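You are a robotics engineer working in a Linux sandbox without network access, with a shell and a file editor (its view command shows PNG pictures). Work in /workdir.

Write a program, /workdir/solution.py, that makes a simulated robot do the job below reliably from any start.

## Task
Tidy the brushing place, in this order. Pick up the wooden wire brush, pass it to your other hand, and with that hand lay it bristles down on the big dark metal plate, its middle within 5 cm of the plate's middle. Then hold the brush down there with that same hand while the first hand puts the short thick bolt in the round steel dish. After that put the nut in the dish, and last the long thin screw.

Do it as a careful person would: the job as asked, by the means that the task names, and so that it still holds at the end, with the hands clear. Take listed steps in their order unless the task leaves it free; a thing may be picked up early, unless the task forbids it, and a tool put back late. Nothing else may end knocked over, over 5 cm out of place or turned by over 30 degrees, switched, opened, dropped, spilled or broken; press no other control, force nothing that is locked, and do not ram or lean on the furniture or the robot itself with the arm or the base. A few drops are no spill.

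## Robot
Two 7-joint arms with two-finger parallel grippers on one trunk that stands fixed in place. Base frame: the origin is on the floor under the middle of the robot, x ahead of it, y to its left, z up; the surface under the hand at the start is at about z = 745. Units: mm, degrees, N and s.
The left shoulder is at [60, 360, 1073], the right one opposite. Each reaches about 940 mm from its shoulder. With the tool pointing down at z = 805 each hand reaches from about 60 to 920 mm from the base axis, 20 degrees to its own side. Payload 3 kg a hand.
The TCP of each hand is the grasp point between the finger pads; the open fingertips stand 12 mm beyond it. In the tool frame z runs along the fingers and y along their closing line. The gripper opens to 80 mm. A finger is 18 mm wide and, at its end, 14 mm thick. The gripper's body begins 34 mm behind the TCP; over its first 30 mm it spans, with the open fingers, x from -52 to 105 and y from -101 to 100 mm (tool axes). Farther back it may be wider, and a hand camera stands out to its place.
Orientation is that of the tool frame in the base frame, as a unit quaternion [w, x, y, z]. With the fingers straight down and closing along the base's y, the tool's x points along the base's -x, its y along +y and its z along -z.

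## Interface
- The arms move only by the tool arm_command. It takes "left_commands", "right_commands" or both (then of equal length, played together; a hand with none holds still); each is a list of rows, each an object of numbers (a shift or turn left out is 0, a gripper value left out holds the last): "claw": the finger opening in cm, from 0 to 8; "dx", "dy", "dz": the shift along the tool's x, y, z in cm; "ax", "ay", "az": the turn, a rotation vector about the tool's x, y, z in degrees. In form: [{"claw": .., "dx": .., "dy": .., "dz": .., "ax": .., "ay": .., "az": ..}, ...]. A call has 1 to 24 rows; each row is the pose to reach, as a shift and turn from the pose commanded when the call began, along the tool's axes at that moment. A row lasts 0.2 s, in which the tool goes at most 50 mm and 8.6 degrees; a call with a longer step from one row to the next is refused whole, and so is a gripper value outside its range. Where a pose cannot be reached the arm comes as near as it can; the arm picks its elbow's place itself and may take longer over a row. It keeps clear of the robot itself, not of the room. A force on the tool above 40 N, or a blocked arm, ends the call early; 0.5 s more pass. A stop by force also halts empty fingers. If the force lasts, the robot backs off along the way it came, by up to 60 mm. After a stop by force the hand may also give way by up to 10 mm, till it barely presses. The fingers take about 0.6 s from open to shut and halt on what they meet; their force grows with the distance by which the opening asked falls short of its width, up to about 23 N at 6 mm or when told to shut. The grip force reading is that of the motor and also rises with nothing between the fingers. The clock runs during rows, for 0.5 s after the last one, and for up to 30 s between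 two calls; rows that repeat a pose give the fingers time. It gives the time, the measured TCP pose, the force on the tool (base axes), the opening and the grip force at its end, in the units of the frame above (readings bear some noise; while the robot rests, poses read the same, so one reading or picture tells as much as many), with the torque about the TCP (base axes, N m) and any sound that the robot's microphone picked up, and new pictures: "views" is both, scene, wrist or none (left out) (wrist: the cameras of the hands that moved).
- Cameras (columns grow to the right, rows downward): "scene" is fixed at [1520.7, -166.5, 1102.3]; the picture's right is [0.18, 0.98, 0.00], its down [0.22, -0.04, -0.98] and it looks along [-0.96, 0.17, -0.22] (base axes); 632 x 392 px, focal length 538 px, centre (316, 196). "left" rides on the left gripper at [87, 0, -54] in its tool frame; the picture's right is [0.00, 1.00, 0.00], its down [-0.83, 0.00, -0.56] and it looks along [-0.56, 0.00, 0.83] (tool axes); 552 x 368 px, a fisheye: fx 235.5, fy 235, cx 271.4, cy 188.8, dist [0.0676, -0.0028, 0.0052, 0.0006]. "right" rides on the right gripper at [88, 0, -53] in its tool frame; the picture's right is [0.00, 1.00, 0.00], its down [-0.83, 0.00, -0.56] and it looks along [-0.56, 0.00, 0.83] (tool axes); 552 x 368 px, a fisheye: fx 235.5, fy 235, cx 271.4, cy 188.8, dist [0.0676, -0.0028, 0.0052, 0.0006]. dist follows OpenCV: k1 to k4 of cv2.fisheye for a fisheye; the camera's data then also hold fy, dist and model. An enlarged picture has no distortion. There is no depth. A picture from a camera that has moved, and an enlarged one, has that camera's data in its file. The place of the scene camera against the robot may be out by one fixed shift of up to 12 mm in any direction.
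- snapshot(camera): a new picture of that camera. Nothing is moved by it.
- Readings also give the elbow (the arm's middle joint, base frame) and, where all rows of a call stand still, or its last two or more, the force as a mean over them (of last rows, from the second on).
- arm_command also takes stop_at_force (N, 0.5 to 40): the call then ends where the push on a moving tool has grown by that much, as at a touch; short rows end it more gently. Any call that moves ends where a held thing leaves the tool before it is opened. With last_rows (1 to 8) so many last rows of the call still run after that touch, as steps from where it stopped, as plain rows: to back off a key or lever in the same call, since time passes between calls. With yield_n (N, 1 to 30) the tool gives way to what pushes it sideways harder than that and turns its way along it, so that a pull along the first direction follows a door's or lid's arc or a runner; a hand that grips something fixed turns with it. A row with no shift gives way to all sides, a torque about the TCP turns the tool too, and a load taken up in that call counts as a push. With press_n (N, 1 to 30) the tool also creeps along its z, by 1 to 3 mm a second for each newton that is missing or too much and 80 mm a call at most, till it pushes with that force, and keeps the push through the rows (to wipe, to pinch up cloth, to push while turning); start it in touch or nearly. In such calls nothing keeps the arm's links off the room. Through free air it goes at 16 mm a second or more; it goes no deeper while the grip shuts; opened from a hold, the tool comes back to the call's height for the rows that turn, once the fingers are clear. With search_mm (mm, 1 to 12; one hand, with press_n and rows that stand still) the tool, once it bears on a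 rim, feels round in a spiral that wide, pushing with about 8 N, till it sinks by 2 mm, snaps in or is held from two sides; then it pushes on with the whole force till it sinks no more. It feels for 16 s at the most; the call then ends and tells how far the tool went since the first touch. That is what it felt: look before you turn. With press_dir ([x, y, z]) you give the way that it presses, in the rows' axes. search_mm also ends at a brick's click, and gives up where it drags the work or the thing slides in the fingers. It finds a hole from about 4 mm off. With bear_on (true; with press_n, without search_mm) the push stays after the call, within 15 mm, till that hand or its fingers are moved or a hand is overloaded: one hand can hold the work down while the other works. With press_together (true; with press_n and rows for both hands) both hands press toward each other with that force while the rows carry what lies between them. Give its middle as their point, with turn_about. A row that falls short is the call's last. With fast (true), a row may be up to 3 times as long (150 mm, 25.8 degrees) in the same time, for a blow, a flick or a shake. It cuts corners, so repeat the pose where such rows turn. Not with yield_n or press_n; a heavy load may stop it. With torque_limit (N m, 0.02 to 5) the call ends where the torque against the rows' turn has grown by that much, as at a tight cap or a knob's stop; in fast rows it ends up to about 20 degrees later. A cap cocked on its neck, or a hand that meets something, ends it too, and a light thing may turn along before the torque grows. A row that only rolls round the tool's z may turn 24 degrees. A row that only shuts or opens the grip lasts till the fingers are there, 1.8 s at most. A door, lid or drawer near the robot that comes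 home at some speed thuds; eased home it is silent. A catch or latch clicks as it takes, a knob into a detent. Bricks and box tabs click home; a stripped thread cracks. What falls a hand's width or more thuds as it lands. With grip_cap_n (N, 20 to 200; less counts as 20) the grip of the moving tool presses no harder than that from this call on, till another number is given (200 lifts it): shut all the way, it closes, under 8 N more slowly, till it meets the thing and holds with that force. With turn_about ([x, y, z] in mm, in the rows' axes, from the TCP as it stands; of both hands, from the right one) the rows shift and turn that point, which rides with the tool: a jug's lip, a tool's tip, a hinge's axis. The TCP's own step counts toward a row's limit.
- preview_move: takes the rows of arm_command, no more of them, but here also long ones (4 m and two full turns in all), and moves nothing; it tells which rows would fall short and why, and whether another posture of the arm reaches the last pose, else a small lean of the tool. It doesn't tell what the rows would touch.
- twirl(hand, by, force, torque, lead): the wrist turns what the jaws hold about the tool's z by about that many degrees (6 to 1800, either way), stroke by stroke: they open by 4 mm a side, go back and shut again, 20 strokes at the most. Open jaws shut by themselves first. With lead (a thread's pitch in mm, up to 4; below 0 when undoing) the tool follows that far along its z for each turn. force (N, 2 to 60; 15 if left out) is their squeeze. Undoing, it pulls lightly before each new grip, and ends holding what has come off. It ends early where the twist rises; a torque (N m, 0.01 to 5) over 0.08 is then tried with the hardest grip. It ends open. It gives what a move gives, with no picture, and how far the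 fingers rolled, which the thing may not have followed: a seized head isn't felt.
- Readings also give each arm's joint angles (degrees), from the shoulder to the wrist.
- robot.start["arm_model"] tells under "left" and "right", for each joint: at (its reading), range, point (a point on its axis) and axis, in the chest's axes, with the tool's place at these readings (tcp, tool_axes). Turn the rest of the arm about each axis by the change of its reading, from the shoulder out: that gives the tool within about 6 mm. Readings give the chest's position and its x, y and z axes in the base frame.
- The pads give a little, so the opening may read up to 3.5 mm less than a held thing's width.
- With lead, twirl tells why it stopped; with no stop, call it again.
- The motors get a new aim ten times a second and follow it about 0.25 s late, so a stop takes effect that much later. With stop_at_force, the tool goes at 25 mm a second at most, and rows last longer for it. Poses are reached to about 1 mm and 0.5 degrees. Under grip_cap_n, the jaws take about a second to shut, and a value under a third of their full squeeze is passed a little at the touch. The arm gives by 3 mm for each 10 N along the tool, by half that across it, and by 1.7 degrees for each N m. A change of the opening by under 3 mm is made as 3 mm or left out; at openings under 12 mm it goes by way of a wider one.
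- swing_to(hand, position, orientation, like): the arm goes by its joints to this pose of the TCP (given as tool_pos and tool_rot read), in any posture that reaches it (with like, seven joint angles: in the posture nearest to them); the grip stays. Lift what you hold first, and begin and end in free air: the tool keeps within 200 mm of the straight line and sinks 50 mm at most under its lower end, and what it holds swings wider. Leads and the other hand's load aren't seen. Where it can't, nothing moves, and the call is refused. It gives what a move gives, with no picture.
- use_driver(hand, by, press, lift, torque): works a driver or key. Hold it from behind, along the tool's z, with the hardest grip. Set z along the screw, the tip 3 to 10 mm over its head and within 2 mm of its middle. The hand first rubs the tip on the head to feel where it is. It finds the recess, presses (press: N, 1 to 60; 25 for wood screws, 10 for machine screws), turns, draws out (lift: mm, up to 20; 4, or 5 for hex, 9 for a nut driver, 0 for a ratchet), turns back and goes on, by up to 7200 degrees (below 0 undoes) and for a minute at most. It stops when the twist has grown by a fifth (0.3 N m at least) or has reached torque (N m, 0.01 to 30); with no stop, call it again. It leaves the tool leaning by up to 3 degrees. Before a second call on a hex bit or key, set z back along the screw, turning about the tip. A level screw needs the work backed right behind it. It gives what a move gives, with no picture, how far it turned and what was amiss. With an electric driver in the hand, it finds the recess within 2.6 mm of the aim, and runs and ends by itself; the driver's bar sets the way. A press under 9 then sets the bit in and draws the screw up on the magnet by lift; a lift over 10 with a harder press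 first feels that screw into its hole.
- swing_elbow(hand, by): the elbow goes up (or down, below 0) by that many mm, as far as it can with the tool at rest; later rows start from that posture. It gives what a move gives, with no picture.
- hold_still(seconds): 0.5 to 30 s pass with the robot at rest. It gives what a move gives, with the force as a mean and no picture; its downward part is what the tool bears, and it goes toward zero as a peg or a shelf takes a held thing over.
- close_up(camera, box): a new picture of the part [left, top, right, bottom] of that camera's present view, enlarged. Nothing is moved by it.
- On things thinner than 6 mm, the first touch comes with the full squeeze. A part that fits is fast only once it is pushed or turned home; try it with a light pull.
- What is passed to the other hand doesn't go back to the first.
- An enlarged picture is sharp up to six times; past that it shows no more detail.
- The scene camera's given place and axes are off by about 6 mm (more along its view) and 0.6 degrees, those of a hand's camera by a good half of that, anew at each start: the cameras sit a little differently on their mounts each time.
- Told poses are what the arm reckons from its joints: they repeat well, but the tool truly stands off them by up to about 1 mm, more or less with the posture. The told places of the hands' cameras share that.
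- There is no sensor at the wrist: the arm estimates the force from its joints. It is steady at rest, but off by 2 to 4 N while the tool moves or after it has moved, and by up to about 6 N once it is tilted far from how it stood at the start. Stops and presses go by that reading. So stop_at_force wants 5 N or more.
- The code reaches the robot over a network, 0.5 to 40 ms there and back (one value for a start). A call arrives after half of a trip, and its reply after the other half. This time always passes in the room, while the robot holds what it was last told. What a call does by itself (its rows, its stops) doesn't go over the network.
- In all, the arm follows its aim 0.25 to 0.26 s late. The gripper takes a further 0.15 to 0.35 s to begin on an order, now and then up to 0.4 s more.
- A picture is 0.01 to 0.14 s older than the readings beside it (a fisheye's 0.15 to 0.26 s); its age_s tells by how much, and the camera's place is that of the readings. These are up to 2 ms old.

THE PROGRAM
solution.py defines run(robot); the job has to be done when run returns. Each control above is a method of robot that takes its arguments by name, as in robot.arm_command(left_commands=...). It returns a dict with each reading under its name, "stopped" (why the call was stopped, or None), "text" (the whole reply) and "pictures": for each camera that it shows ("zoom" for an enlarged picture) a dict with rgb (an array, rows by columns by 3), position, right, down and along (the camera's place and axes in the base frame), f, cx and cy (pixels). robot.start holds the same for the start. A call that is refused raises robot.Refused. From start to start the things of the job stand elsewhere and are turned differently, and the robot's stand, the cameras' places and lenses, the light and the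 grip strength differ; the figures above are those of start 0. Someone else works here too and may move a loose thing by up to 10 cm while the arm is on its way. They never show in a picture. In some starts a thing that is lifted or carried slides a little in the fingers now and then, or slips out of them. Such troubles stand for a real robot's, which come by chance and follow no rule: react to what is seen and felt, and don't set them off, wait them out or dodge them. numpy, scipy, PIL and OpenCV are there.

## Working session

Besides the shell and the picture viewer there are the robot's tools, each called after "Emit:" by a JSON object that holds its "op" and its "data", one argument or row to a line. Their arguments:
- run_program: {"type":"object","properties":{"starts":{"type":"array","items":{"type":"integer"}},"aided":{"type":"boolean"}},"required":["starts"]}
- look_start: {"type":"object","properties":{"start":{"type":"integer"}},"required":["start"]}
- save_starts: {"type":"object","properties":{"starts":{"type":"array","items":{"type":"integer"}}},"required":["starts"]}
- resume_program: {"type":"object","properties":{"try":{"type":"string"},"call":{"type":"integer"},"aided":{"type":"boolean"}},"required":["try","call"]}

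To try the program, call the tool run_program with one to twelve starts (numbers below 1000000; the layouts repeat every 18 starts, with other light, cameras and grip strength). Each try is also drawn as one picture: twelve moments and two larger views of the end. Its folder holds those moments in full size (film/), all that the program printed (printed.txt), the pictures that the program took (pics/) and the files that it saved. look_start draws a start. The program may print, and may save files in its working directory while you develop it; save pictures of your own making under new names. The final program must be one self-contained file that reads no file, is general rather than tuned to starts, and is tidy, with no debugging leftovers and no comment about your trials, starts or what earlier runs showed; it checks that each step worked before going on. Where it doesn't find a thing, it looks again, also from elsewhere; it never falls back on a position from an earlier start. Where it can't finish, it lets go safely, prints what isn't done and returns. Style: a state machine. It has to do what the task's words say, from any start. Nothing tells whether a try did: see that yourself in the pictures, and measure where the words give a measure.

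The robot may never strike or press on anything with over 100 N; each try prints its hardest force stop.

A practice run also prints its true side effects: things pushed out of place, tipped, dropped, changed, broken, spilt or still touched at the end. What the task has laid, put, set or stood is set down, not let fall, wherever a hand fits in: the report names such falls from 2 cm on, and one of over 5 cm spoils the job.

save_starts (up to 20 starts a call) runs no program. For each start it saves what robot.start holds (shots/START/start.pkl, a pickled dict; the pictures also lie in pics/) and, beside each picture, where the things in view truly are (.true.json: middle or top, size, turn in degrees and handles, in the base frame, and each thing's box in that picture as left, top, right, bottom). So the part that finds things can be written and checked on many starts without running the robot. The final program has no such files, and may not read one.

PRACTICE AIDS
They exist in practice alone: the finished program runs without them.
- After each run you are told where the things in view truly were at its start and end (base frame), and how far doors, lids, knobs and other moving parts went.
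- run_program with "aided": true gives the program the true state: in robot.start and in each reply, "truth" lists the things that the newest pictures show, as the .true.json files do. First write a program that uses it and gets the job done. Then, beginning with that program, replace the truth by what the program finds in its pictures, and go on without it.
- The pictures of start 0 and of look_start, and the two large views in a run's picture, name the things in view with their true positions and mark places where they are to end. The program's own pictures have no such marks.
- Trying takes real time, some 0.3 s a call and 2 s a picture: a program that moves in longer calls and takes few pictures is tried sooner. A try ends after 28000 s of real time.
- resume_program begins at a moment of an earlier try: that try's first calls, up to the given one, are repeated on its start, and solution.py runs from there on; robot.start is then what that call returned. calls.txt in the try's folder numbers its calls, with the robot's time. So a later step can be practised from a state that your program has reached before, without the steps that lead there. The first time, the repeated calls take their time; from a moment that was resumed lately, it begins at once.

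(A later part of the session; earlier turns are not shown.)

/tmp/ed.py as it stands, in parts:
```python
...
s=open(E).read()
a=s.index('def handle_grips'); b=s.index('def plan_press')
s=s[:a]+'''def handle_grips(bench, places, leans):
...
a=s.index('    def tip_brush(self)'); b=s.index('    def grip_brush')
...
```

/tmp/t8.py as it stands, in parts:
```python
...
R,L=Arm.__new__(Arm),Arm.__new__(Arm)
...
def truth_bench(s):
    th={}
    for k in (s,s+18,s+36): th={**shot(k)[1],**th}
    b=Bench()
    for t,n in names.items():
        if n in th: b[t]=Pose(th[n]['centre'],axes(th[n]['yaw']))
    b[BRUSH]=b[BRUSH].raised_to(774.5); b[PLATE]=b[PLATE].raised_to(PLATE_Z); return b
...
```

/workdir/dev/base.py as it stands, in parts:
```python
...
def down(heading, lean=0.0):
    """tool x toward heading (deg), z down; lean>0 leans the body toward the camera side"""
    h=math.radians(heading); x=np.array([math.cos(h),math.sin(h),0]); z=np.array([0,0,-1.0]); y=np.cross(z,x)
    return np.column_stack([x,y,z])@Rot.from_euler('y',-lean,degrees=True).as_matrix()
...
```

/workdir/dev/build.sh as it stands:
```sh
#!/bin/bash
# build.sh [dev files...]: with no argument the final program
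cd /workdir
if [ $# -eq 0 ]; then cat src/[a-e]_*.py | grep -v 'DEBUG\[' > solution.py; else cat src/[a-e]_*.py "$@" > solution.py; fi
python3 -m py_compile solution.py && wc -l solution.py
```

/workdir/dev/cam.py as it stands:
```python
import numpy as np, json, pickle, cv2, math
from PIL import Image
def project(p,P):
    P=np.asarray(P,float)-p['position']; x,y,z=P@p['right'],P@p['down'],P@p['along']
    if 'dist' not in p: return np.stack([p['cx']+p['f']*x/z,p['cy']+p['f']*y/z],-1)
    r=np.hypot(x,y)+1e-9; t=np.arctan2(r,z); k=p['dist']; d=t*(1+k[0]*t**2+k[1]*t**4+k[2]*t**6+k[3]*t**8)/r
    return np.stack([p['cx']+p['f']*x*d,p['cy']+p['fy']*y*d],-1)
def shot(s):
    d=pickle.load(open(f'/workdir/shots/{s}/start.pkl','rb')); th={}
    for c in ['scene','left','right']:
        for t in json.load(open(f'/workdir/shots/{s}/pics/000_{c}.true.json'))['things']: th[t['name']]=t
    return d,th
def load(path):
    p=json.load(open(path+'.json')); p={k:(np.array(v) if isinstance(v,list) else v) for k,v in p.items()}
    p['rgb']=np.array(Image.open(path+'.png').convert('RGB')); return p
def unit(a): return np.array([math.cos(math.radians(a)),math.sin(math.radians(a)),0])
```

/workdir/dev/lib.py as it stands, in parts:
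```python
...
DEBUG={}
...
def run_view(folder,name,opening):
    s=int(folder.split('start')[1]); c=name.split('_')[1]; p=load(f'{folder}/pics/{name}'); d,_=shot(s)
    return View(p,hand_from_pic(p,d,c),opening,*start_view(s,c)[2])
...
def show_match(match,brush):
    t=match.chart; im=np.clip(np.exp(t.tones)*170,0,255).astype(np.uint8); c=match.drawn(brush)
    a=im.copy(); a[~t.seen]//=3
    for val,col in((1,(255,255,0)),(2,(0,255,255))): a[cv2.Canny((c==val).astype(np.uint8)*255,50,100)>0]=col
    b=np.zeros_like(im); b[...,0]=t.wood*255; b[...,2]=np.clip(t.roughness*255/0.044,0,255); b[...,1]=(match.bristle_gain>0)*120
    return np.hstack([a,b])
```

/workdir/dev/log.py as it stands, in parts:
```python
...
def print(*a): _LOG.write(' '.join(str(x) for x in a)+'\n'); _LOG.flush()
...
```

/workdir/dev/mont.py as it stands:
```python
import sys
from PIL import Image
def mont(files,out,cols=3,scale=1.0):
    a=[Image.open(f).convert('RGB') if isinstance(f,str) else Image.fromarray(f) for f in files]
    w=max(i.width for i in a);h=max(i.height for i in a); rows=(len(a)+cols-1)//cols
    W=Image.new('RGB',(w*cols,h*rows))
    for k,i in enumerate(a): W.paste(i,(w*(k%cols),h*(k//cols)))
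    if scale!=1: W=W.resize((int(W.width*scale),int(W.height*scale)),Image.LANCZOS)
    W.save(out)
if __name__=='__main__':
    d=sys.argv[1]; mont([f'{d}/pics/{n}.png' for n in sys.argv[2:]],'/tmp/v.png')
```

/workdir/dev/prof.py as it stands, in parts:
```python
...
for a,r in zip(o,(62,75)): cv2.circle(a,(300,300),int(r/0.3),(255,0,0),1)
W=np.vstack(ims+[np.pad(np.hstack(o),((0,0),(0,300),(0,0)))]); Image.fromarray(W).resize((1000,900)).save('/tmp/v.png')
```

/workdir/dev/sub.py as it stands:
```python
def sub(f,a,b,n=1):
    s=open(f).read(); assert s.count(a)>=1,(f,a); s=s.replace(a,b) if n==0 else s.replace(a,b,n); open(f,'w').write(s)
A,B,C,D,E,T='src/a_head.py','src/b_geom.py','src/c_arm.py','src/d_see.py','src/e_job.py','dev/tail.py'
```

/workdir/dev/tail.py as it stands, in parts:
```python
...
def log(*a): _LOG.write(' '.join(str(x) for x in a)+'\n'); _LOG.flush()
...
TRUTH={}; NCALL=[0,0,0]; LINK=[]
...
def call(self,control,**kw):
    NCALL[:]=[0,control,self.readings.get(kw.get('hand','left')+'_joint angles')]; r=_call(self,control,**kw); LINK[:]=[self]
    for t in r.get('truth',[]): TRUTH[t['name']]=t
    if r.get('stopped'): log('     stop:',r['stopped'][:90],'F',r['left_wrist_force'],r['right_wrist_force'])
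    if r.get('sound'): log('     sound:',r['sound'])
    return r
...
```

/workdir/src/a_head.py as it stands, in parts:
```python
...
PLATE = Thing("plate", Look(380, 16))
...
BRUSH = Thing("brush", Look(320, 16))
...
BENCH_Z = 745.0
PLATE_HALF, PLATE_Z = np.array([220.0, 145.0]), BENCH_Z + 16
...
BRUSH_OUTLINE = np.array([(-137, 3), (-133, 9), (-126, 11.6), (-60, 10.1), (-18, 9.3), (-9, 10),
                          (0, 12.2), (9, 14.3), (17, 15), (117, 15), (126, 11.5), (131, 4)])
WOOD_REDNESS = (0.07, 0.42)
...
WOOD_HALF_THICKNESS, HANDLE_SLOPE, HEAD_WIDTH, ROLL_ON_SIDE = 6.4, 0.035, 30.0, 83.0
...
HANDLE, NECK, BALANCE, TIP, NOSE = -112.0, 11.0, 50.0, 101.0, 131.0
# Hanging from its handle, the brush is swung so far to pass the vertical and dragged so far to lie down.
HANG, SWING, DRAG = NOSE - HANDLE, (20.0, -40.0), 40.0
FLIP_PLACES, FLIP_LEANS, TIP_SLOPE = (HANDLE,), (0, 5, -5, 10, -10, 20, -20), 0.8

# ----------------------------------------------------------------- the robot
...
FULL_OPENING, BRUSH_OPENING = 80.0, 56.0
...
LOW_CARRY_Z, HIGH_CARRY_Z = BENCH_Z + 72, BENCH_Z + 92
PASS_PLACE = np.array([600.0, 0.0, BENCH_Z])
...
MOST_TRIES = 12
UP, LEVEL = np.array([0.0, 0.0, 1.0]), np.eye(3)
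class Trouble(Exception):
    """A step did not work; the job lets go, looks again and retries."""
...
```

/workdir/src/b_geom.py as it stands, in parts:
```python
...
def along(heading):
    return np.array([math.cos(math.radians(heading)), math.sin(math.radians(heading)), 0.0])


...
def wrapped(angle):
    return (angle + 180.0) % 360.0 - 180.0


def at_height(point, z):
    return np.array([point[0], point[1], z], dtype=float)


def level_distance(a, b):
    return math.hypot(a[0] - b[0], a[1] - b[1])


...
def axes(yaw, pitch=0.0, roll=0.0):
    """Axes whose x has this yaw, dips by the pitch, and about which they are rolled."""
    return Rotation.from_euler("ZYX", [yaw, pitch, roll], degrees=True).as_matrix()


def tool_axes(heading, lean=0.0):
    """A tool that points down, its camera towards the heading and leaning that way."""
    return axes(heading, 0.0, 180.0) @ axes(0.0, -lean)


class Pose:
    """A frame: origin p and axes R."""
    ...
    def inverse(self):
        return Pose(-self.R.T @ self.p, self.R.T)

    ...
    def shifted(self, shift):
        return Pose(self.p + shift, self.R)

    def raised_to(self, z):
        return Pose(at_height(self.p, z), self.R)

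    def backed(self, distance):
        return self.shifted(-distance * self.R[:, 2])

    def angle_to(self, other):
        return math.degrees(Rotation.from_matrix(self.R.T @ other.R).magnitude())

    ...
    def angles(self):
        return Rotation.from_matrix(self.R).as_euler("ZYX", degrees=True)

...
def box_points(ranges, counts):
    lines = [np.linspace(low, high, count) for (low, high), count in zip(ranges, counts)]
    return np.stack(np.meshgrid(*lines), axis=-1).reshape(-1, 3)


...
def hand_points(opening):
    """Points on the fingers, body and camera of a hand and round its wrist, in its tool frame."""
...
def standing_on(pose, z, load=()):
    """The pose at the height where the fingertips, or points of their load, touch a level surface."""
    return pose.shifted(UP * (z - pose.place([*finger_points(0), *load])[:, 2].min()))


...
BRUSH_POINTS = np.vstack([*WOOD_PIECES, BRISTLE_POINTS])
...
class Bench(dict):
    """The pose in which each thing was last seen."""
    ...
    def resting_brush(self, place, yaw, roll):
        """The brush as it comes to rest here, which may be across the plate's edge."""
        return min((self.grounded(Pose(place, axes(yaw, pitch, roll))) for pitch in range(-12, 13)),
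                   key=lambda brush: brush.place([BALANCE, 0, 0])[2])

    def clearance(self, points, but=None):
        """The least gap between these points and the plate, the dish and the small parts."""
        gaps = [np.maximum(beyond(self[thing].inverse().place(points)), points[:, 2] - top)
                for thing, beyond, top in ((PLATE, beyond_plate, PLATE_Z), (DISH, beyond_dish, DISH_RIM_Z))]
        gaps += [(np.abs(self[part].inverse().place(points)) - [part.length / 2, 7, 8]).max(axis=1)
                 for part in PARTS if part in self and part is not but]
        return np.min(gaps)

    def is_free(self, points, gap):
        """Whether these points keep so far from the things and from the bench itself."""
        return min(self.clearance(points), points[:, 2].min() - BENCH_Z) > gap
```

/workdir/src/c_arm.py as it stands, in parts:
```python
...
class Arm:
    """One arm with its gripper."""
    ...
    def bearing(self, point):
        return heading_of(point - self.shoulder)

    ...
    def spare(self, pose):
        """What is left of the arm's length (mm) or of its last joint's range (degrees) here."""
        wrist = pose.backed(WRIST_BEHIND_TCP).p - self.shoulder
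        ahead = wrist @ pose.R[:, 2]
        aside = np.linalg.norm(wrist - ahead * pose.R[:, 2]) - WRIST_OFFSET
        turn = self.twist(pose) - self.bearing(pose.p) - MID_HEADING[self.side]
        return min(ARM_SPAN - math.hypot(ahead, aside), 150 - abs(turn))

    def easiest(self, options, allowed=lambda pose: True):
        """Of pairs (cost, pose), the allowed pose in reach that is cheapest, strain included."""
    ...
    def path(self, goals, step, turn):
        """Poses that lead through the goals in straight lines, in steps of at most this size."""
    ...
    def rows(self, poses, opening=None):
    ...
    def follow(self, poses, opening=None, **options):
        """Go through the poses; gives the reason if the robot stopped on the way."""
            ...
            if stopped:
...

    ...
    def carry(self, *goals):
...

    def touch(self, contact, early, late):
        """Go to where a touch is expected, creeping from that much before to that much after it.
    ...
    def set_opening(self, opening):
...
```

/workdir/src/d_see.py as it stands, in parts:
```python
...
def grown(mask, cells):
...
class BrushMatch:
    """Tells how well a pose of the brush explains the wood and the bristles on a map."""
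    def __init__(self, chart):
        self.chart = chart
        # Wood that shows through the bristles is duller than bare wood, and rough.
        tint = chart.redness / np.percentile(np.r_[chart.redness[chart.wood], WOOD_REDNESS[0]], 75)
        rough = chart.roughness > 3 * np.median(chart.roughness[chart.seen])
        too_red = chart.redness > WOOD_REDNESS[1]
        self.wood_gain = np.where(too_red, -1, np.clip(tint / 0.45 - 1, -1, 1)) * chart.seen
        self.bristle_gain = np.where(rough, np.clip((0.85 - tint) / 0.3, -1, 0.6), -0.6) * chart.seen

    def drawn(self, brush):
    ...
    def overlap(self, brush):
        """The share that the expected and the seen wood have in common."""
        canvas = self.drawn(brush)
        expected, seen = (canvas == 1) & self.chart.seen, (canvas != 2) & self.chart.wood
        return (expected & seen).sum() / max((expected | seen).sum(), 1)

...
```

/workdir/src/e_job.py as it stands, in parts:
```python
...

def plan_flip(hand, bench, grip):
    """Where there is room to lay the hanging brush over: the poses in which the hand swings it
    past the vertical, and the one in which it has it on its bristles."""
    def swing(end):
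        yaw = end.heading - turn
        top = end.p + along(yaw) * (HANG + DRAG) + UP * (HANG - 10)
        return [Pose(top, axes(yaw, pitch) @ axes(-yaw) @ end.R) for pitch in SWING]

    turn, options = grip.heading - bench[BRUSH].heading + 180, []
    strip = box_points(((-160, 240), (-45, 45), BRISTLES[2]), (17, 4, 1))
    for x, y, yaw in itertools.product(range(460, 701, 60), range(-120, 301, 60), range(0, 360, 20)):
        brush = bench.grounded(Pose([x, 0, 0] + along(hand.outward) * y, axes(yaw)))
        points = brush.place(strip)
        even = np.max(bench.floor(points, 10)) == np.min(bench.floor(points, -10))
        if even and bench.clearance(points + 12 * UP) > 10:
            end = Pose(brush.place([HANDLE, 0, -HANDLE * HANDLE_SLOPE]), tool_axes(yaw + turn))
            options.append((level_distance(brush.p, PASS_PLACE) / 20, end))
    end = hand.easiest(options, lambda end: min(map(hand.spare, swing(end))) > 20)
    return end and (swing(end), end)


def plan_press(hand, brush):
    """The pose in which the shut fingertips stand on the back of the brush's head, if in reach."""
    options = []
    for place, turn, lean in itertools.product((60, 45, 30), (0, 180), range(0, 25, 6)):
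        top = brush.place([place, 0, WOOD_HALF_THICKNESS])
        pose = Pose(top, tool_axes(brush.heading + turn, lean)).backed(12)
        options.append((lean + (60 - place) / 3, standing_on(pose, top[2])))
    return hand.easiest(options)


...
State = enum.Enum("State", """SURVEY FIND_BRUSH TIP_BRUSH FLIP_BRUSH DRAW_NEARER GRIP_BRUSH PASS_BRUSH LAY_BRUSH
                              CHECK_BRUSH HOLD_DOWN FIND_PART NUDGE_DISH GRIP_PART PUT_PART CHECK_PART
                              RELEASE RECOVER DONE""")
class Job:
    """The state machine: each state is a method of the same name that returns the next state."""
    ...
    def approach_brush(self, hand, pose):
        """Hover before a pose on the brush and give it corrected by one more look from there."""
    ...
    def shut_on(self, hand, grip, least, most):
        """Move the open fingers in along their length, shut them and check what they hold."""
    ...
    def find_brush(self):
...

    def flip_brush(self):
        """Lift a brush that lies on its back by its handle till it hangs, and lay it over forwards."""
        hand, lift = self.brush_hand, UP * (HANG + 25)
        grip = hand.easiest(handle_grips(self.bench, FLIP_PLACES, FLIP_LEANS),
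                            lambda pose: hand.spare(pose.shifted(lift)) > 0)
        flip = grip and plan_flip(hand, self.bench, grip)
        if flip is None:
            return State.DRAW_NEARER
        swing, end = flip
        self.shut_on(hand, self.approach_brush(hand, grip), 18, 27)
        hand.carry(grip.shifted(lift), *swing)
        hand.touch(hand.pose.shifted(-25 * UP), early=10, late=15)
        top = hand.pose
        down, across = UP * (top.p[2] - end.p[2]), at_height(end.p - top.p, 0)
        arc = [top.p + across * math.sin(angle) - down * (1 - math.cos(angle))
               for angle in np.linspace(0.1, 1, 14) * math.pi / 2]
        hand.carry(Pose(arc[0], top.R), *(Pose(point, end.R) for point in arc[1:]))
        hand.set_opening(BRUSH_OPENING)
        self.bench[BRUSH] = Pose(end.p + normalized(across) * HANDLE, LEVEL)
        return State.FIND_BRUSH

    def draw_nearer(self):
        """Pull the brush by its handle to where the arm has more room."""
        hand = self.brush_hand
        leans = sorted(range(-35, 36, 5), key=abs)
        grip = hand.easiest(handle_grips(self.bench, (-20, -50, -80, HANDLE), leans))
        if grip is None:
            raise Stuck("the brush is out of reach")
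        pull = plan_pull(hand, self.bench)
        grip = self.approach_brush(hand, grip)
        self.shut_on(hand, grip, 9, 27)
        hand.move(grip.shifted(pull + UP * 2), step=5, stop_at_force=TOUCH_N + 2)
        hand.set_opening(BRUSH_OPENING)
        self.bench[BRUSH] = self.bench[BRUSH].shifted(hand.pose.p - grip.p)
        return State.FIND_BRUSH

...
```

```bash
cd /workdir && cat > /tmp/cl5.py <<'EOF'
import sys
sys.path.insert(0,'/workdir/dev')
from lib import *
from multiprocessing import Pool
S0=pickle.load(open('/tmp/brushset.pkl','rb'))
S=[];seen=collections.Counter()
for o in S0:
    k=(o[0],tuple(np.round(o[2]/15)),round(o[3][2,2])); seen[k]+=1
    if seen[k]<=2 and o[2][0]>330: S.append(o)
def make(mode):
  def init(self,chart):
    self.chart=chart
    rough=chart.roughness > 3*np.median(chart.roughness[chart.seen])
    rel=lambda a: a/np.percentile(np.r_[a[chart.wood],0.07],75)
    tint=rel(chart.redness); lin=rel(chart.redness*np.exp(chart.brightness)); too=chart.redness>0.42
    if mode=='now':
        w=np.clip(tint/0.45-1,-1,1); b=np.where(rough,np.clip((0.85-tint)/0.3,-1,0.6),-0.6)
    elif mode=='lin':
        w=np.clip(lin/0.4-1,-1,1); b=np.where(rough,np.clip((0.8-lin)/0.3,-1,0.6),-0.6)
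    elif mode=='mix':
        w=np.clip(tint/0.45-1,-1,1); b=np.where(rough,np.clip((0.9-lin)/0.3,-1,1),-0.6)
    elif mode=='lin2':
        w=np.clip(lin/0.35-1,-1,1); b=np.where(rough,np.clip((0.85-lin)/0.3,-1,0.8),-0.6)
    elif mode=='lin3':
        w=np.clip(lin/0.4-1,-1,1); b=np.where(rough|chart.wood,np.clip((0.8-lin)/0.3,-1,0.6),-0.6)
    elif mode=='lin4':
        w=np.clip(lin/0.4-1,-1,1); b=np.where(rough|chart.wood,np.clip((0.7-lin)/0.3,-1,0.6),-0.6)
    self.wood_gain=np.where(too,-1,w)*chart.seen; self.bristle_gain=b*chart.seen
  return init
def f(a):
    o,mode=a; BrushMatch.__init__=make(mode)
    d,p,tp,tR,pl=o; t=Pose(tp,tR); b=Bench()
    if pl: b[PLATE]=Pose(pl[0],axes(pl[1]))
    DEBUG.clear(); g=find_brush(run_view(d,p,80),b)
    if 'brush' not in DEBUG: return d,p,None
    ov,sc,m,br=DEBUG['brush']; e=t.inverse()@br; s=sorted(sc)[::-1]
    return d,p,round(t.angles[2]),round(e.angle_to(Pose(e.p,LEVEL))),np.r_[e.p,wrapped(br.heading-t.heading)],ov,(s[0]-s[1])/s[0]
if __name__=='__main__':
  for mode in sys.argv[1:]:
    with Pool(2) as P: R=P.map(f,[(o,mode) for o in S])
    for k in (0,1,2):
        r=[x for x in R if x[2] is not None and round(abs(x[2])/90)==k]
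        ok=[x for x in r if x[3]<20]
        print(mode,'class',k,len(ok),'/',len(r),'margins',np.sort([100*x[6] for x in ok])[:5],'ov min %.2f'%min(x[5] for x in ok),'err',np.abs([x[4] for x in ok]).mean(0),np.abs([x[4] for x in ok]).max(0),'wrong',dict(collections.Counter(x[0][5:] for x in r if x[3]>=20)))
EOF
time python3 /tmp/cl5.py now lin mix lin2 lin3 lin4
```

```text
now class 0 80 / 80 margins [ 1.1 12.6 18.  19.7 20.3] ov min 0.80 err [1.4 0.8 0.  0.3] [4.1 3.9 0.4 1. ] wrong {}
now class 1 46 / 46 margins [14.8 20.2 29.7 30.3 30.7] ov min 0.77 err [1.2 0.6 1.  0.5] [4.2 6.7 3.3 1.2] wrong {}
now class 2 27 / 32 margins [ 0.1  0.6  7.7 13.5 14.1] ov min 0.63 err [1.1 0.9 0.3 0.5] [4.3 2.5 0.4 1.5] wrong {'018_start0': 2, '018_start5': 2, '018_start6': 1}
lin class 0 80 / 80 margins [ 1.3 12.7 18.1 18.9 18.9] ov min 0.80 err [1.3 0.8 0.  0.3] [4.1 3.6 0.3 0.9] wrong {}
lin class 1 46 / 46 margins [15.3 20.9 27.9 29.9 30.8] ov min 0.79 err [1.1 0.6 0.9 0.5] [4.1 6.6 2.7 1.1] wrong {}
lin class 2 32 / 32 margins [14.8 16.9 19.2 24.1 24.4] ov min 0.65 err [1.1 0.7 0.3 0.4] [3.2 2.2 0.4 0.9] wrong {}
mix class 0 79 / 80 margins [ 1.1  7.4 10.3 10.6 10.7] ov min 0.80 err [1.3 0.8 0.  0.3] [3.9 3.8 0.4 1. ] wrong {'016_start3': 1}
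mix class 1 46 / 46 margins [15.6 22.3 25.7 26.6 29.2] ov min 0.77 err [1.2 0.6 1.  0.5] [4.1 6.6 2.8 1.3] wrong {}
mix class 2 32 / 32 margins [12.9 14.4 15.3 17.7 22.8] ov min 0.66 err [1.3 0.8 0.3 0.5] [4.2 2.3 0.4 1.2] wrong {}
lin2 class 0 80 / 80 margins [ 2.2  9.3 17.2 17.6 18.3] ov min 0.80 err [1.3 0.8 0.  0.3] [4.2 3.5 0.4 0.8] wrong {}
lin2 class 1 46 / 46 margins [15.3 21.4 28.4 30.8 31.2] ov min 0.79 err [1.  0.6 0.9 0.5] [4.9 6.6 2.7 1.1] wrong {}
lin2 class 2 32 / 32 margins [ 9.  11.3 15.7 20.7 22.1] ov min 0.65 err [1.1 0.7 0.3 0.4] [3.1 2.2 0.4 1.2] wrong {}
lin3 class 0 80 / 80 margins [ 1.3 12.7 18.1 18.3 18.9] ov min 0.80 err [1.3 0.8 0.  0.3] [4.1 3.6 0.3 0.9] wrong {}
lin3 class 1 46 / 46 margins [15.9 20.9 27.9 29.9 30.8] ov min 0.79 err [1.  0.6 0.9 0.5] [4.1 6.6 2.7 1.1] wrong {}
lin3 class 2 32 / 32 margins [19.2 24.1 24.4 24.8 25.6] ov min 0.65 err [1.1 0.7 0.3 0.4] [3.2 2.2 0.4 0.9] wrong {}
lin4 class 0 80 / 80 margins [ 1.3 12.8 18.1 18.9 19. ] ov min 0.80 err [1.3 0.8 0.  0.3] [4.1 3.6 0.3 0.9] wrong {}
lin4 class 1 46 / 46 margins [15.4 20.5 28.6 30.1 31.9] ov min 0.77 err [1.  0.6 0.9 0.5] [4.1 6.6 2.7 1. ] wrong {}
lin4 class 2 32 / 32 margins [16.7 21.5 22.4 22.6 22.6] ov min 0.63 err [1.3 0.7 0.3 0.5] [4.2 2.  0.4 1.2] wrong {}
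real	3m48.962s
user	6m53.105s
sys	0m13.936s
```

```bash
cd /workdir && cat dev/sub.py && cat > /tmp/e1.py <<'EOF'
exec(open('/workdir/dev/sub.py').read())
sub(D,'''        # Wood that shows through the bristles is duller than bare wood, and rough.
        tint = chart.redness / np.percentile(np.r_[chart.redness[chart.wood], WOOD_REDNESS[0]], 75)
        rough = chart.roughness > 3 * np.median(chart.roughness[chart.seen])
        too_red = chart.redness > WOOD_REDNESS[1]
        self.wood_gain = np.where(too_red, -1, np.clip(tint / 0.45 - 1, -1, 1)) * chart.seen
        self.bristle_gain = np.where(rough, np.clip((0.85 - tint) / 0.3, -1, 0.6), -0.6) * chart.seen
''','''        # Bristles are rough, and wood that shows through them is duller than bare wood.
        glow = chart.redness * np.exp(chart.brightness)
        glow /= np.percentile(np.r_[glow[chart.wood], WOOD_REDNESS[0]], 75)
        rough = chart.wood | (chart.roughness > 3 * np.median(chart.roughness[chart.seen]))
        too_red = chart.redness > WOOD_REDNESS[1]
        self.wood_gain = np.where(too_red, -1, np.clip(glow / 0.4 - 1, -1, 1)) * chart.seen
        self.bristle_gain = np.where(rough, np.clip((0.8 - glow) / 0.3, -1, 0.6), -0.6) * chart.seen
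''')
EOF
python3 /tmp/e1.py && cat > /tmp/cl6.py <<'EOF'
import sys
sys.argv=sys.argv[:1]
exec(open('/tmp/cl5.py').read().split("if __name__")[0].replace("BrushMatch.__init__=make(mode)",""))
if __name__=='__main__':
    with Pool(2) as P: R=P.map(f,[(o,0) for o in S])
    low=[(o,x) for o,x in zip(S,R) if x[2] is not None and (x[6]<0.14 or x[5]<0.76)]
    ims=[]
    for o,x in low:
        print(x,o[2]); b=Bench(); b[PLATE]=Pose(o[4][0],axes(o[4][1])); find_brush(run_view(o[0],o[1],80),b); ov,sc,m,br=DEBUG['brush']; ims.append(show_match(m,br)[50:390])
    while len(ims)%2: ims.append(0*ims[0])
    cv2.imwrite('/tmp/v.png',np.vstack([np.hstack(ims[i:i+2]) for i in range(0,min(len(ims),8),2)])[...,::-1])
EOF
python3 /tmp/cl6.py
```

```text
def sub(f,a,b,n=1):
    s=open(f).read(); assert s.count(a)>=1,(f,a); s=s.replace(a,b) if n==0 else s.replace(a,b,n); open(f,'w').write(s)
A,B,C,D,E,T='src/a_head.py','src/b_geom.py','src/c_arm.py','src/d_see.py','src/e_job.py','dev/tail.py'
('runs/016_start3', '037_right', 0, 0, array([ 4.1, -1.8,  0. , -0.4]), np.float64(0.9650262303272545), 0.1269304309457273) [615.1  51.  790.5]
('runs/017_start0', '095_right', 0, 0, array([ 1. ,  0.5,  0. , -0.2]), np.float64(0.9672815871910895), 0.01278877887788779) [ 468.9 -208.   774.5]
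('runs/017_start6', '197_left', 178, 2, array([ 0.8, -0.9, -0.3,  0.2]), np.float64(0.6502966381015162), 0.24137323943661973) [687.3 225.  769.5]
('runs/017_start6', '200_left', 178, 2, array([ 1.3, -0.5, -0.3,  0.6]), np.float64(0.6602507504856083), 0.2873332114787059) [687.3 225.  769.5]
('runs/017_start6', '216_left', 178, 2, array([ 0.8, -0.2, -0.3,  0.3]), np.float64(0.667574931880109), 0.2718004733296923) [689.3 213.  769.5]
('runs/017_start6', '231_left', 178, 2, array([ 0.4, -0.6, -0.2,  0.4]), np.float64(0.6689793682672996), 0.27296058661778183) [690.3 200.  769.5]
```

View /tmp/v.png

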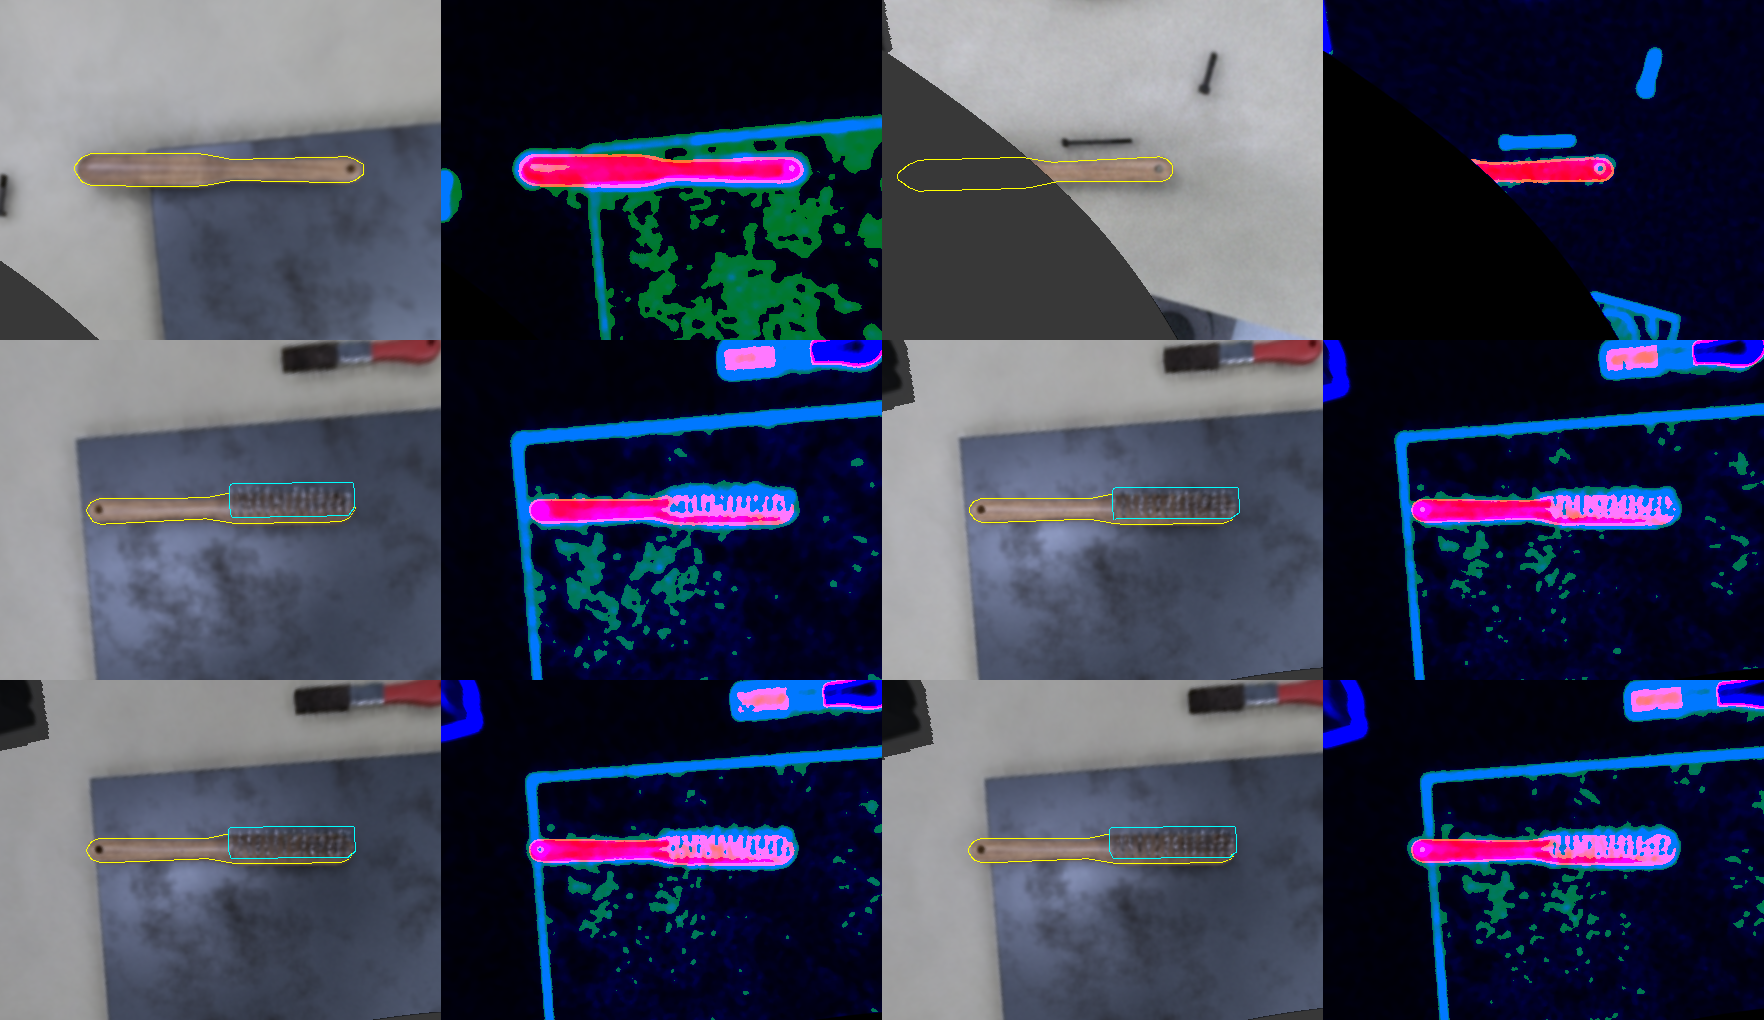

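```bash
cd /workdir && cat dev/drop.py; cp -r src /tmp/src_v2; cat > /tmp/e2.py <<'EOF'
exec(open('/workdir/dev/sub.py').read())
import re
sub(D,'''        expected, seen = (canvas == 1) & self.chart.seen, (canvas != 2) & self.chart.wood
''','''        expected = (canvas == 1) & self.chart.seen
        seen = (canvas != 2) & self.chart.wood & grown(canvas, 25)
''')
sub(A,'''# Hanging from its handle, the brush is swung so far to pass the vertical and dragged so far to lie down.
HANG, SWING, DRAG = NOSE - HANDLE, (20.0, -40.0), 40.0
FLIP_PLACES, FLIP_LEANS, TIP_SLOPE = (HANDLE,), (0, 5, -5, 10, -10, 20, -20), 0.8
''','''TIP_SLOPE = 0.8
FLIP_AT, FLIP_LEAN = 106.0, 85.0
''')
s=open(E).read()
a=s.index('def plan_flip('); b=s.index('def plan_press(')
s=s[:a]+'''def plan_nose_grip(hand, bench):
    """The easiest grip on the nose of a brush on its back, the fingers pointing along the brush."""
    brush, points = bench[BRUSH], hand_points(BRUSH_OPENING)
    place = brush.place([FLIP_AT, 0, 0])
    options = []
    for turn, lean in ((180, -35), (180, -30), (180, -25), (0, 25), (0, 22)):
        pose = Pose(place, tool_axes(brush.heading + turn, lean)).backed(8)
        lowest = standing_on(pose, bench.floor(place) + 1)
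        options.append((-abs(lean), pose.raised_to(max(pose.p[2], lowest.p[2]))))
    return hand.easiest(options, lambda pose: bench.is_free(pose.place(points) + 5 * UP, 5.5))


def plan_flip(hand, bench, grip):
    """The poses that turn a brush over by its nose, at a place where there is room for that.

    The hand swings the handle down and past the vertical, away from the arm. It then draws back
    on an arc, so that the handle's end trails on the ground and the brush pivots in the fingers.
    """
    def way(end):
        away, top = -side * along(end.heading), end.p[2] + length
        start = Pose(end.p, axes(end.heading - grip.heading) @ grip.R)
        arc = [Pose(end.p + 1.1 * length * (1 - x) * away + (length * z - 30) * UP,
                    tool_axes(end.heading, side * min(FLIP_LEAN, 105 - angle)))
               for angle in range(10, 71, 10) for z, x, _ in [along(angle)]]
        return [grip.raised_to(HIGH_CARRY_Z), start.raised_to(HIGH_CARRY_Z), start.raised_to(top),
                arc[0].raised_to(top), *arc, end]

    length, options = FLIP_AT - BRUSH_OUTLINE[0, 0], []
    side = -np.sign(grip.R[:, 0] @ bench[BRUSH].R[:, 0])
    strip = box_points(((-length - 60, 100), (-45, 45), (12, 12)), (21, 4, 1))
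    for x, y, turn in itertools.product(range(460, 671, 30), range(-120, 361, 40), (0, 15, -15, 30, -30)):
        place = np.array([x, 0, 0]) + along(hand.outward) * y
        floor, yaw = bench.floor(place), hand.bearing(place) + 180 + turn
        points = Pose(at_height(place, floor), axes(yaw)).place(strip)
        if np.all(bench.floor(points) == floor) and bench.clearance(points) > 10:
            end = Pose(at_height(place, floor + 36), tool_axes(yaw + 90 * (1 - side), side * 20))
            options.append((level_distance(place, PASS_PLACE) / 20 + abs(turn) / 3, end))
    end = hand.easiest(options, lambda end: min(map(hand.spare, way(end))) > 0)
    return end and way(end)


'''+s[b:]
a=s.index('    def flip_brush('); b=s.index('    def draw_nearer(')
s=s[:a]+'''    def flip_brush(self):
        """Turn a brush that lies on its back over on its bristles."""
        hand = self.brush_hand
        grip = plan_nose_grip(hand, self.bench)
        way = grip and plan_flip(hand, self.bench, grip)
        if way is None:
            return State.DRAW_NEARER
        self.shut_on(hand, self.approach_brush(hand, grip), HEAD_WIDTH - 5, HEAD_WIDTH + 4)
        for leg in (way[:2], way[2:4], way[4:-1]):
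            self.bench[BRUSH] = leg[0].raised_to(BENCH_Z)
            hand.carry(*leg)
            hand.picked_at = None
        hand.touch(way[-1], early=15, late=8)
        hand.set_opening(BRUSH_OPENING)
        self.bench[BRUSH] = way[-1]
        return State.FIND_BRUSH

'''+s[b:]
open(E,'w').write(s)
EOF
python3 /tmp/e2.py
```

```text
# ======== development: topple the brush on purpose
_carry_brush=Job.carry_brush; DROPS={}
def carry_brush(self,hand,goal):
    if 'rng' not in DROPS: DROPS['rng']=np.random.default_rng(int(abs(self.first.link.robot.start['left_tool_pos'][0]*1000+self.first.link.robot.start['right_tool_pos'][1]*10))+SEED)
    rng=DROPS['rng']
    if DROPS.get(hand.side,0)>=1: return _carry_brush(self,hand,goal)
    DROPS[hand.side]=DROPS.get(hand.side,0)+1
    brush=hand.pose@self.hold.inverse(); z=BENCH_Z+85
    stops=[Pose(brush.p,axes(brush.heading)).raised_to(z)@self.hold,goal.raised_to(z)@self.hold]
    hand.carry(stops[0]); path=hand.path(stops[1:],25,6); at=path[int(rng.uniform(0,len(path)))]
    hand.carry(at)
    for roll in rng.permutation([-42,42]):
        tilted=(at@self.hold.inverse())@Pose([0,0,0],axes(0,0,roll))@self.hold
        if hand.reaches(tilted) and self.bench.is_free(tilted.place(hand_points(60)),3): hand.follow(hand.path([tilted],25,6)); break
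    log('  DROP',hand.side,hand.pose.p,hand.pose.angles)
    self.bench[BRUSH]=hand.pose@self.hold.inverse()
    hand.set_opening(56); hand.follow(hand.path([at.shifted(UP*60)],25,6))
    raise Trouble('dropped on purpose')
Job.carry_brush=carry_brush
Job.hold_down=lambda self: State.DONE
SEED=0
```

```bash
cd /workdir && cat > dev/drop.py <<'EOF'


# ======== development: topple the brush on purpose
_carry_brush=Job.carry_brush; DROPS={}
def reaches(self,*goals):
    path=self.path(goals,step=60.0,turn=20.0)
    return 'fall short' not in self.link.call('preview_move',**{f'{self.side}_commands':self.rows(path[-24:])})['text']
def carry_brush(self,hand,goal):
    if 'rng' not in DROPS: DROPS['rng']=np.random.default_rng(int(abs(self.first.link.robot.start['left_tool_pos'][0]*1000+self.first.link.robot.start['right_tool_pos'][1]*10))+SEED)
    rng=DROPS['rng']
    if DROPS.get(hand.side,0)>=NDROP: return _carry_brush(self,hand,goal)
    DROPS[hand.side]=DROPS.get(hand.side,0)+1
    brush=hand.pose@self.hold.inverse(); z=BENCH_Z+85
    stops=[Pose(brush.p,axes(brush.heading)).raised_to(z)@self.hold,goal.raised_to(z)@self.hold]
    hand.carry(stops[0]); path=hand.path(stops[1:],25,6); at=path[int(rng.uniform(0,len(path)))]
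    hand.carry(at)
    for roll in rng.permutation([-36,36]):
        tilted=(at@self.hold.inverse())@Pose([0,0,0],axes(0,0,roll))@self.hold
        if reaches(hand,tilted) and self.bench.is_free(tilted.place(hand_points(60)),3): hand.follow(hand.path([tilted],25,6)); break
    log('  DROP',hand.side,hand.pose.p,hand.pose.angles)
    self.bench[BRUSH]=hand.pose@self.hold.inverse()
    hand.set_opening(56); hand.follow(hand.path([at.shifted(UP*60)],25,6))
    raise Trouble('dropped on purpose')
Job.carry_brush=carry_brush
Job.hold_down=lambda self: State.DONE
def look_truth(link):
    link.call('snapshot',camera='scene'); t=TRUTH['wire brush']; return t['tilt'],t['centre'],t['yaw']
def resulting(name):
    f=getattr(Job,name)
    def g(self):
        try: n=f(self)
        except Trouble as e: log('RESULT',name,'TROUBLE',str(e)[:60],look_truth(self.first.link)); raise
        log('RESULT',name,n.name,*(look_truth(self.first.link) if n is State.FIND_BRUSH else ())); return n
    setattr(Job,name,g)
for _n in ('tip_brush','flip_brush','draw_nearer'): resulting(_n)
_carry=Arm.carry
def carry(self,*g):
    _carry(self,*g)
    if abs(self.pose.R[2,2])<0.3: log('   flipped',self.pose.p,self.pose.angles,self.joints,look_truth(self.link))
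Arm.carry=carry
SEED=1; NDROP=2; MOST_TRIES=14
EOF
dev/build.sh dev/tail.py dev/drop.py && cat > /tmp/pf.py <<'EOF'
import sys,time
sys.path.insert(0,'/workdir/dev')
from lib import *
print(open('/tmp/t8.py').read()[:1500])
EOF
python3 /tmp/pf.py
```

```text
1371 solution.py
exec(open('/workdir/dev/lib.py').read())
import time
names={PLATE:'cast plate',DISH:'steel parts dish',BRUSH:'wire brush',BOLT:'short bolt',NUT:'steel nut',SCREW:'75 mm screw'}
R,L=Arm.__new__(Arm),Arm.__new__(Arm)
for a,side in((R,'right'),(L,'left')): a.side=side;a.shoulder=SHOULDERS[side];a.outward=math.copysign(90,a.shoulder[1])
def truth_bench(s):
    th={}
    for k in (s,s+18,s+36): th={**shot(k)[1],**th}
    b=Bench()
    for t,n in names.items():
        if n in th: b[t]=Pose(th[n]['centre'],axes(th[n]['yaw']))
    b[BRUSH]=b[BRUSH].raised_to(774.5); b[PLATE]=b[PLATE].raised_to(PLATE_Z); return b
def ang(p): 
    e=Rotation.from_matrix(p.R@np.diag([1,-1,-1.])).as_euler('ZYX',degrees=True); return e.round().astype(int)
if __name__=='__main__':
  for s in range(18):
    b=truth_bench(s); t=time.time()
    if plan_head_grip(R,b) is None: p=plan_pull(R,b); print('pull',p); b[BRUSH]=b[BRUSH].shifted(p)
    g=plan_head_grip(R,b); h=b[BRUSH].inverse()@g; free=TIP if h.p[0]<50 else NECK
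    out=f'{s:2d} grip s{h.p[0]:.0f} {ang(g)} sp{R.spare(g):.0f}'
    for fr in (free,NECK+TIP-free):
        hold=head_grip(fr); c=plan_lay(L,b,hold)
        if c is None: out+=' | NO LAY'; continue
        br=c@hold.inverse(); pr=plan_press(L,br)
        out+=f' | lay{fr:.0f} h{ang(c)[0]} off{level_distance(br.p,b[PLATE].p):.0f} sp{L.spare(c):.0f} press s{br.inverse().place(pr.p)[0]:.0f} {ang(pr)[:2]} sp{L.spare(pr):.0f} dbolt{level_distance(pr.p,b[BOLT].p):.0f}'
    for part in PARTS:
     
```

```bash
cd /workdir && cat > /tmp/pf.py <<'EOF'
exec(open('/tmp/t8.py').read().split("if __name__")[0])
rng=np.random.default_rng(0); C=collections.Counter(); T=0
for s in range(18):
    b=truth_bench(s); row=''
    for hand in (R,L):
        for k in range(6):
            a=b[BRUSH].p if hand is R else b[PLATE].p
            b2=Bench(b); p=PASS_PLACE+(a-PASS_PLACE)*rng.uniform()+rng.normal(0,30,3)
            b2[BRUSH]=b.resting_brush(p,rng.uniform(-180,180),180)
            t=time.time(); g=plan_nose_grip(hand,b2); w=g and plan_flip(hand,b2,g); T=max(T,time.time()-t)
            key='nogrip' if g is None else 'noflip' if w is None else 'ok%+d'%round(b2[BRUSH].R[:,0]@g.R[:,0]); C[hand.side,key]+=1
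            row+=' '+(key if w is None else '%d,%d'%tuple(w[-1].p[:2]))
        row+=' |'
    print(s,row)
print(sorted(C.items()),T)
EOF
python3 /tmp/pf.py
```

```text
0  550,0 550,0 nogrip 550,0 nogrip nogrip | 610,40 610,40 nogrip 610,40 610,40 610,40 |
1  610,-80 610,-80 nogrip nogrip nogrip nogrip | 580,-80 580,-80 520,-40 580,-80 580,-80 520,-40 |
2  670,-80 nogrip 460,120 nogrip 460,120 nogrip | noflip noflip noflip nogrip noflip noflip |
3  670,-80 670,-80 nogrip 670,-80 nogrip 670,-80 | 580,-80 550,-80 550,-80 550,-80 580,-80 580,-80 |
4  610,-40 610,-40 610,0 nogrip 610,0 610,0 | 520,-40 610,0 610,0 520,-40 610,0 520,-40 |
5  nogrip nogrip nogrip 580,-40 nogrip nogrip | 610,0 610,0 580,0 580,0 580,0 580,0 |
6  610,-80 nogrip nogrip 610,-40 nogrip 610,-80 | 580,-40 550,-40 550,-40 550,-40 550,-40 550,-40 |
7  640,-80 640,-80 nogrip nogrip 640,-80 610,-120 | noflip noflip noflip noflip nogrip nogrip |
8  nogrip nogrip nogrip nogrip 460,80 460,80 | nogrip 580,0 580,0 580,0 nogrip 580,0 |
9  nogrip nogrip nogrip 610,0 610,-40 610,-40 | 550,-40 580,-40 580,-40 580,-40 580,-40 550,-40 |
10  610,-40 610,-40 nogrip nogrip 610,-40 610,-40 | 580,0 580,0 580,0 580,0 580,0 580,0 |
11  nogrip 610,0 610,-40 nogrip 610,-40 610,-40 | 550,-40 550,-40 580,-40 580,-40 550,-40 610,-40 |
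12  nogrip 550,80 550,80 610,-80 610,-80 610,-80 | 580,-80 580,-80 580,-80 550,200 550,200 nogrip |
13  nogrip 580,0 nogrip nogrip 610,0 580,0 | 580,0 nogrip 580,0 610,0 580,0 580,0 |
14  nogrip nogrip nogrip 610,-40 nogrip nogrip | 550,0 550,0 550,0 580,-40 610,-40 550,0 |
15  610,-40 nogrip nogrip nogrip nogrip nogrip | nogrip 460,-120 460,-120 noflip noflip 460,-120 |
16  640,-120 640,-120 610,-80 610,-80 640,-120 nogrip | 610,-40 nogrip 550,-40 550,-40 550,-40 610,-40 |
17  640,-80 640,-80 640,-80 640,-80 610,-120 610,-120 | noflip noflip nogrip noflip noflip noflip |
[(('left', 'noflip'), 16), (('left', 'nogrip'), 11), (('left', 'ok+1'), 25), (('left', 'ok-1'), 56), (('right', 'nogrip'), 49), (('right', 'ok+1'), 24), (('right', 'ok-1'), 35)] 0.08616256713867188
```

```bash
cd /workdir && cat > /tmp/e3.py <<'EOF'
exec(open('/workdir/dev/sub.py').read())
s=open(E).read()
a=s.index('    def way(end):'); b=s.index('def plan_press(')
s=s[:a]+'''    def way(end):
        away = -side * along(end.heading)
        ground = at_height(end.p, bench.floor(end.p + away * length))
        start, top = Pose(end.p, axes(end.heading - grip.heading) @ grip.R), PLATE_Z + length + 20
        arc = [Pose(ground + 1.1 * length * (1 - x) * away + (length * z + 6) * UP,
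                    tool_axes(end.heading, side * min(FLIP_LEAN, 105 - angle)))
               for angle in range(10, 71, 10) for z, x, _ in [along(angle)]]
        return [grip.raised_to(HIGH_CARRY_Z), start.raised_to(HIGH_CARRY_Z), start.raised_to(top),
                arc[0].raised_to(top), *arc, end]

    def is_even_and_free(points):
        floor = bench.floor(points)
        return np.ptp(floor) == 0 and bench.clearance(points + UP * (floor[0] + 12)) > 8

    length, options = FLIP_AT - BRUSH_OUTLINE[0, 0], []
    side = -np.sign(grip.R[:, 0] @ bench[BRUSH].R[:, 0])
    patches = [box_points((reach, (-35, 35), (0, 0)), (8, 4, 1))
               for reach in ((-115, 40), (-length - 60, -length + 20))]
    for x, y, turn in itertools.product(range(460, 671, 30), range(-120, 361, 30), (0, 15, -15, 30, -30)):
        place = np.array([x, 0, 0]) + along(hand.outward) * y
        yaw = hand.bearing(place) + 180 + turn
        if all(is_even_and_free(place + patch @ axes(yaw).T) for patch in patches):
            end = Pose(place + UP * (bench.floor(place) + 36), tool_axes(yaw + 90 * (1 - side), side * 20))
            options.append((level_distance(place, PASS_PLACE) / 20 + abs(turn) / 3, end))
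    points = hand_points(BRUSH_OPENING)
    end = hand.easiest(options, lambda end: all(
        hand.spare(pose) > 0 and bench.is_free(pose.place(points), 5) for pose in way(end)[1:]))
    return end and way(end)


'''+s[b:]
open(E,'w').write(s)
EOF
python3 /tmp/e3.py; cat > /tmp/pf.py <<'EOF'
exec(open('/tmp/t8.py').read().split("if __name__")[0])
rng=np.random.default_rng(0); C=collections.Counter(); T=0
for s in range(18):
    b=truth_bench(s); row=''
    for hand in (R,L):
        for k in range(6):
            a=b[BRUSH].p if hand is R else b[PLATE].p
            while True:
                b2=Bench(b); p=PASS_PLACE+(a-PASS_PLACE)*rng.uniform()+rng.normal(0,30,3)
                b2[BRUSH]=b.resting_brush(p,rng.uniform(-180,180),180)
                if b2.clearance(b2[BRUSH].place(BRUSH_POINTS))>-0.01: break
            t=time.time(); g=plan_nose_grip(hand,b2); w=g and plan_flip(hand,b2,g); T=max(T,time.time()-t)
            key='nogrip' if g is None else 'noflip' if w is None else 'ok%+d'%round(b2[BRUSH].R[:,0]@g.R[:,0])
            if g is None:
                b3=Bench(b2); b3.is_free=lambda *a: True
                key='blocked' if plan_nose_grip(hand,b3) else 'far%d/%d'%(level_distance(p,hand.shoulder),wrapped(b2[BRUSH].heading-hand.bearing(p)))
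            C[hand.side,key[:4] if key[0]!='f' else 'far']+=1
            row+=' '+(key if w is None else '%d,%d'%tuple(w[-1].p[:2]))
        row+=' |'
    print(s,row)
print(sorted(C.items()),T)
EOF
python3 /tmp/pf.py
```

```text
0  610,0 580,0 far679/54 610,0 far695/-23 blocked | blocked 610,30 580,30 580,30 580,30 580,30 |
1  far777/-22 far747/-34 far829/-48 far737/61 610,-60 far825/98 | 520,-30 580,-60 580,-60 520,-30 520,-30 blocked |
2  610,-90 far664/-9 610,-90 blocked 610,-90 610,-90 | far649/-28 520,90 520,90 490,90 490,90 490,90 |
3  640,-60 far675/8 640,-60 far778/-32 640,-60 640,-60 | 520,90 550,-60 550,-60 550,-60 520,90 520,90 |
4  far810/82 610,0 610,0 far791/-57 580,-30 far777/70 | 580,30 610,0 580,30 610,0 580,30 580,30 |
5  580,-30 far674/-30 far643/-13 far728/-8 far743/1 far769/-91 | 580,0 610,0 580,0 blocked 610,0 610,0 |
6  far772/-38 610,-30 610,-30 far730/2 far866/37 blocked | 580,0 580,0 580,0 580,0 580,0 far633/-20 |
7  610,-90 blocked 610,-90 blocked 610,-90 610,-90 | blocked 520,90 520,-90 520,90 520,60 520,90 |
8  far643/-36 550,-30 far651/42 550,-30 far697/-51 far638/13 | 580,0 far760/-22 far737/-52 far804/72 610,0 610,0 |
9  far641/-34 580,0 far637/0 610,0 blocked far614/31 | 610,0 610,0 610,0 610,0 550,-30 610,0 |
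10  580,-30 blocked blocked blocked 610,0 far811/50 | 610,0 610,0 610,0 580,0 580,0 610,0 |
11  580,-30 blocked 610,0 blocked 610,0 610,0 | 610,0 610,0 610,0 610,0 610,0 610,0 |
12  blocked 580,60 580,60 blocked 520,60 far634/23 | far682/-14 580,-60 550,180 far636/-3 550,180 580,-60 |
13  610,0 far811/36 far819/26 far705/16 far760/-8 far822/69 | 610,0 580,0 580,0 580,0 580,0 580,0 |
14  far641/-6 far647/20 610,-60 610,-60 far635/45 610,-30 | 580,0 580,0 580,0 blocked 580,0 580,0 |
15  far678/-10 460,-30 610,-30 far704/-7 far660/-34 far647/-12 | 550,-30 550,-30 550,-30 550,-30 550,-30 550,-30 |
16  670,-90 640,-60 640,-120 640,-120 640,-120 640,-120 | far716/-55 far618/-14 610,-30 580,-30 610,-30 550,-30 |
17  far604/4 610,-90 far628/-30 610,-90 610,-90 610,-90 | 490,-90 490,60 490,-90 490,-90 490,-90 490,-90 |
[(('left', 'bloc'), 5), (('left', 'far'), 9), (('left', 'ok+1'), 38), (('left', 'ok-1'), 56), (('right', 'bloc'), 13), (('right', 'far'), 44), (('right', 'ok+1'), 21), (('right', 'ok-1'), 30)] 0.3323974609375
```

```bash
cd /workdir && dev/build.sh dev/tail.py dev/drop.py
```

```text
1378 solution.py
```

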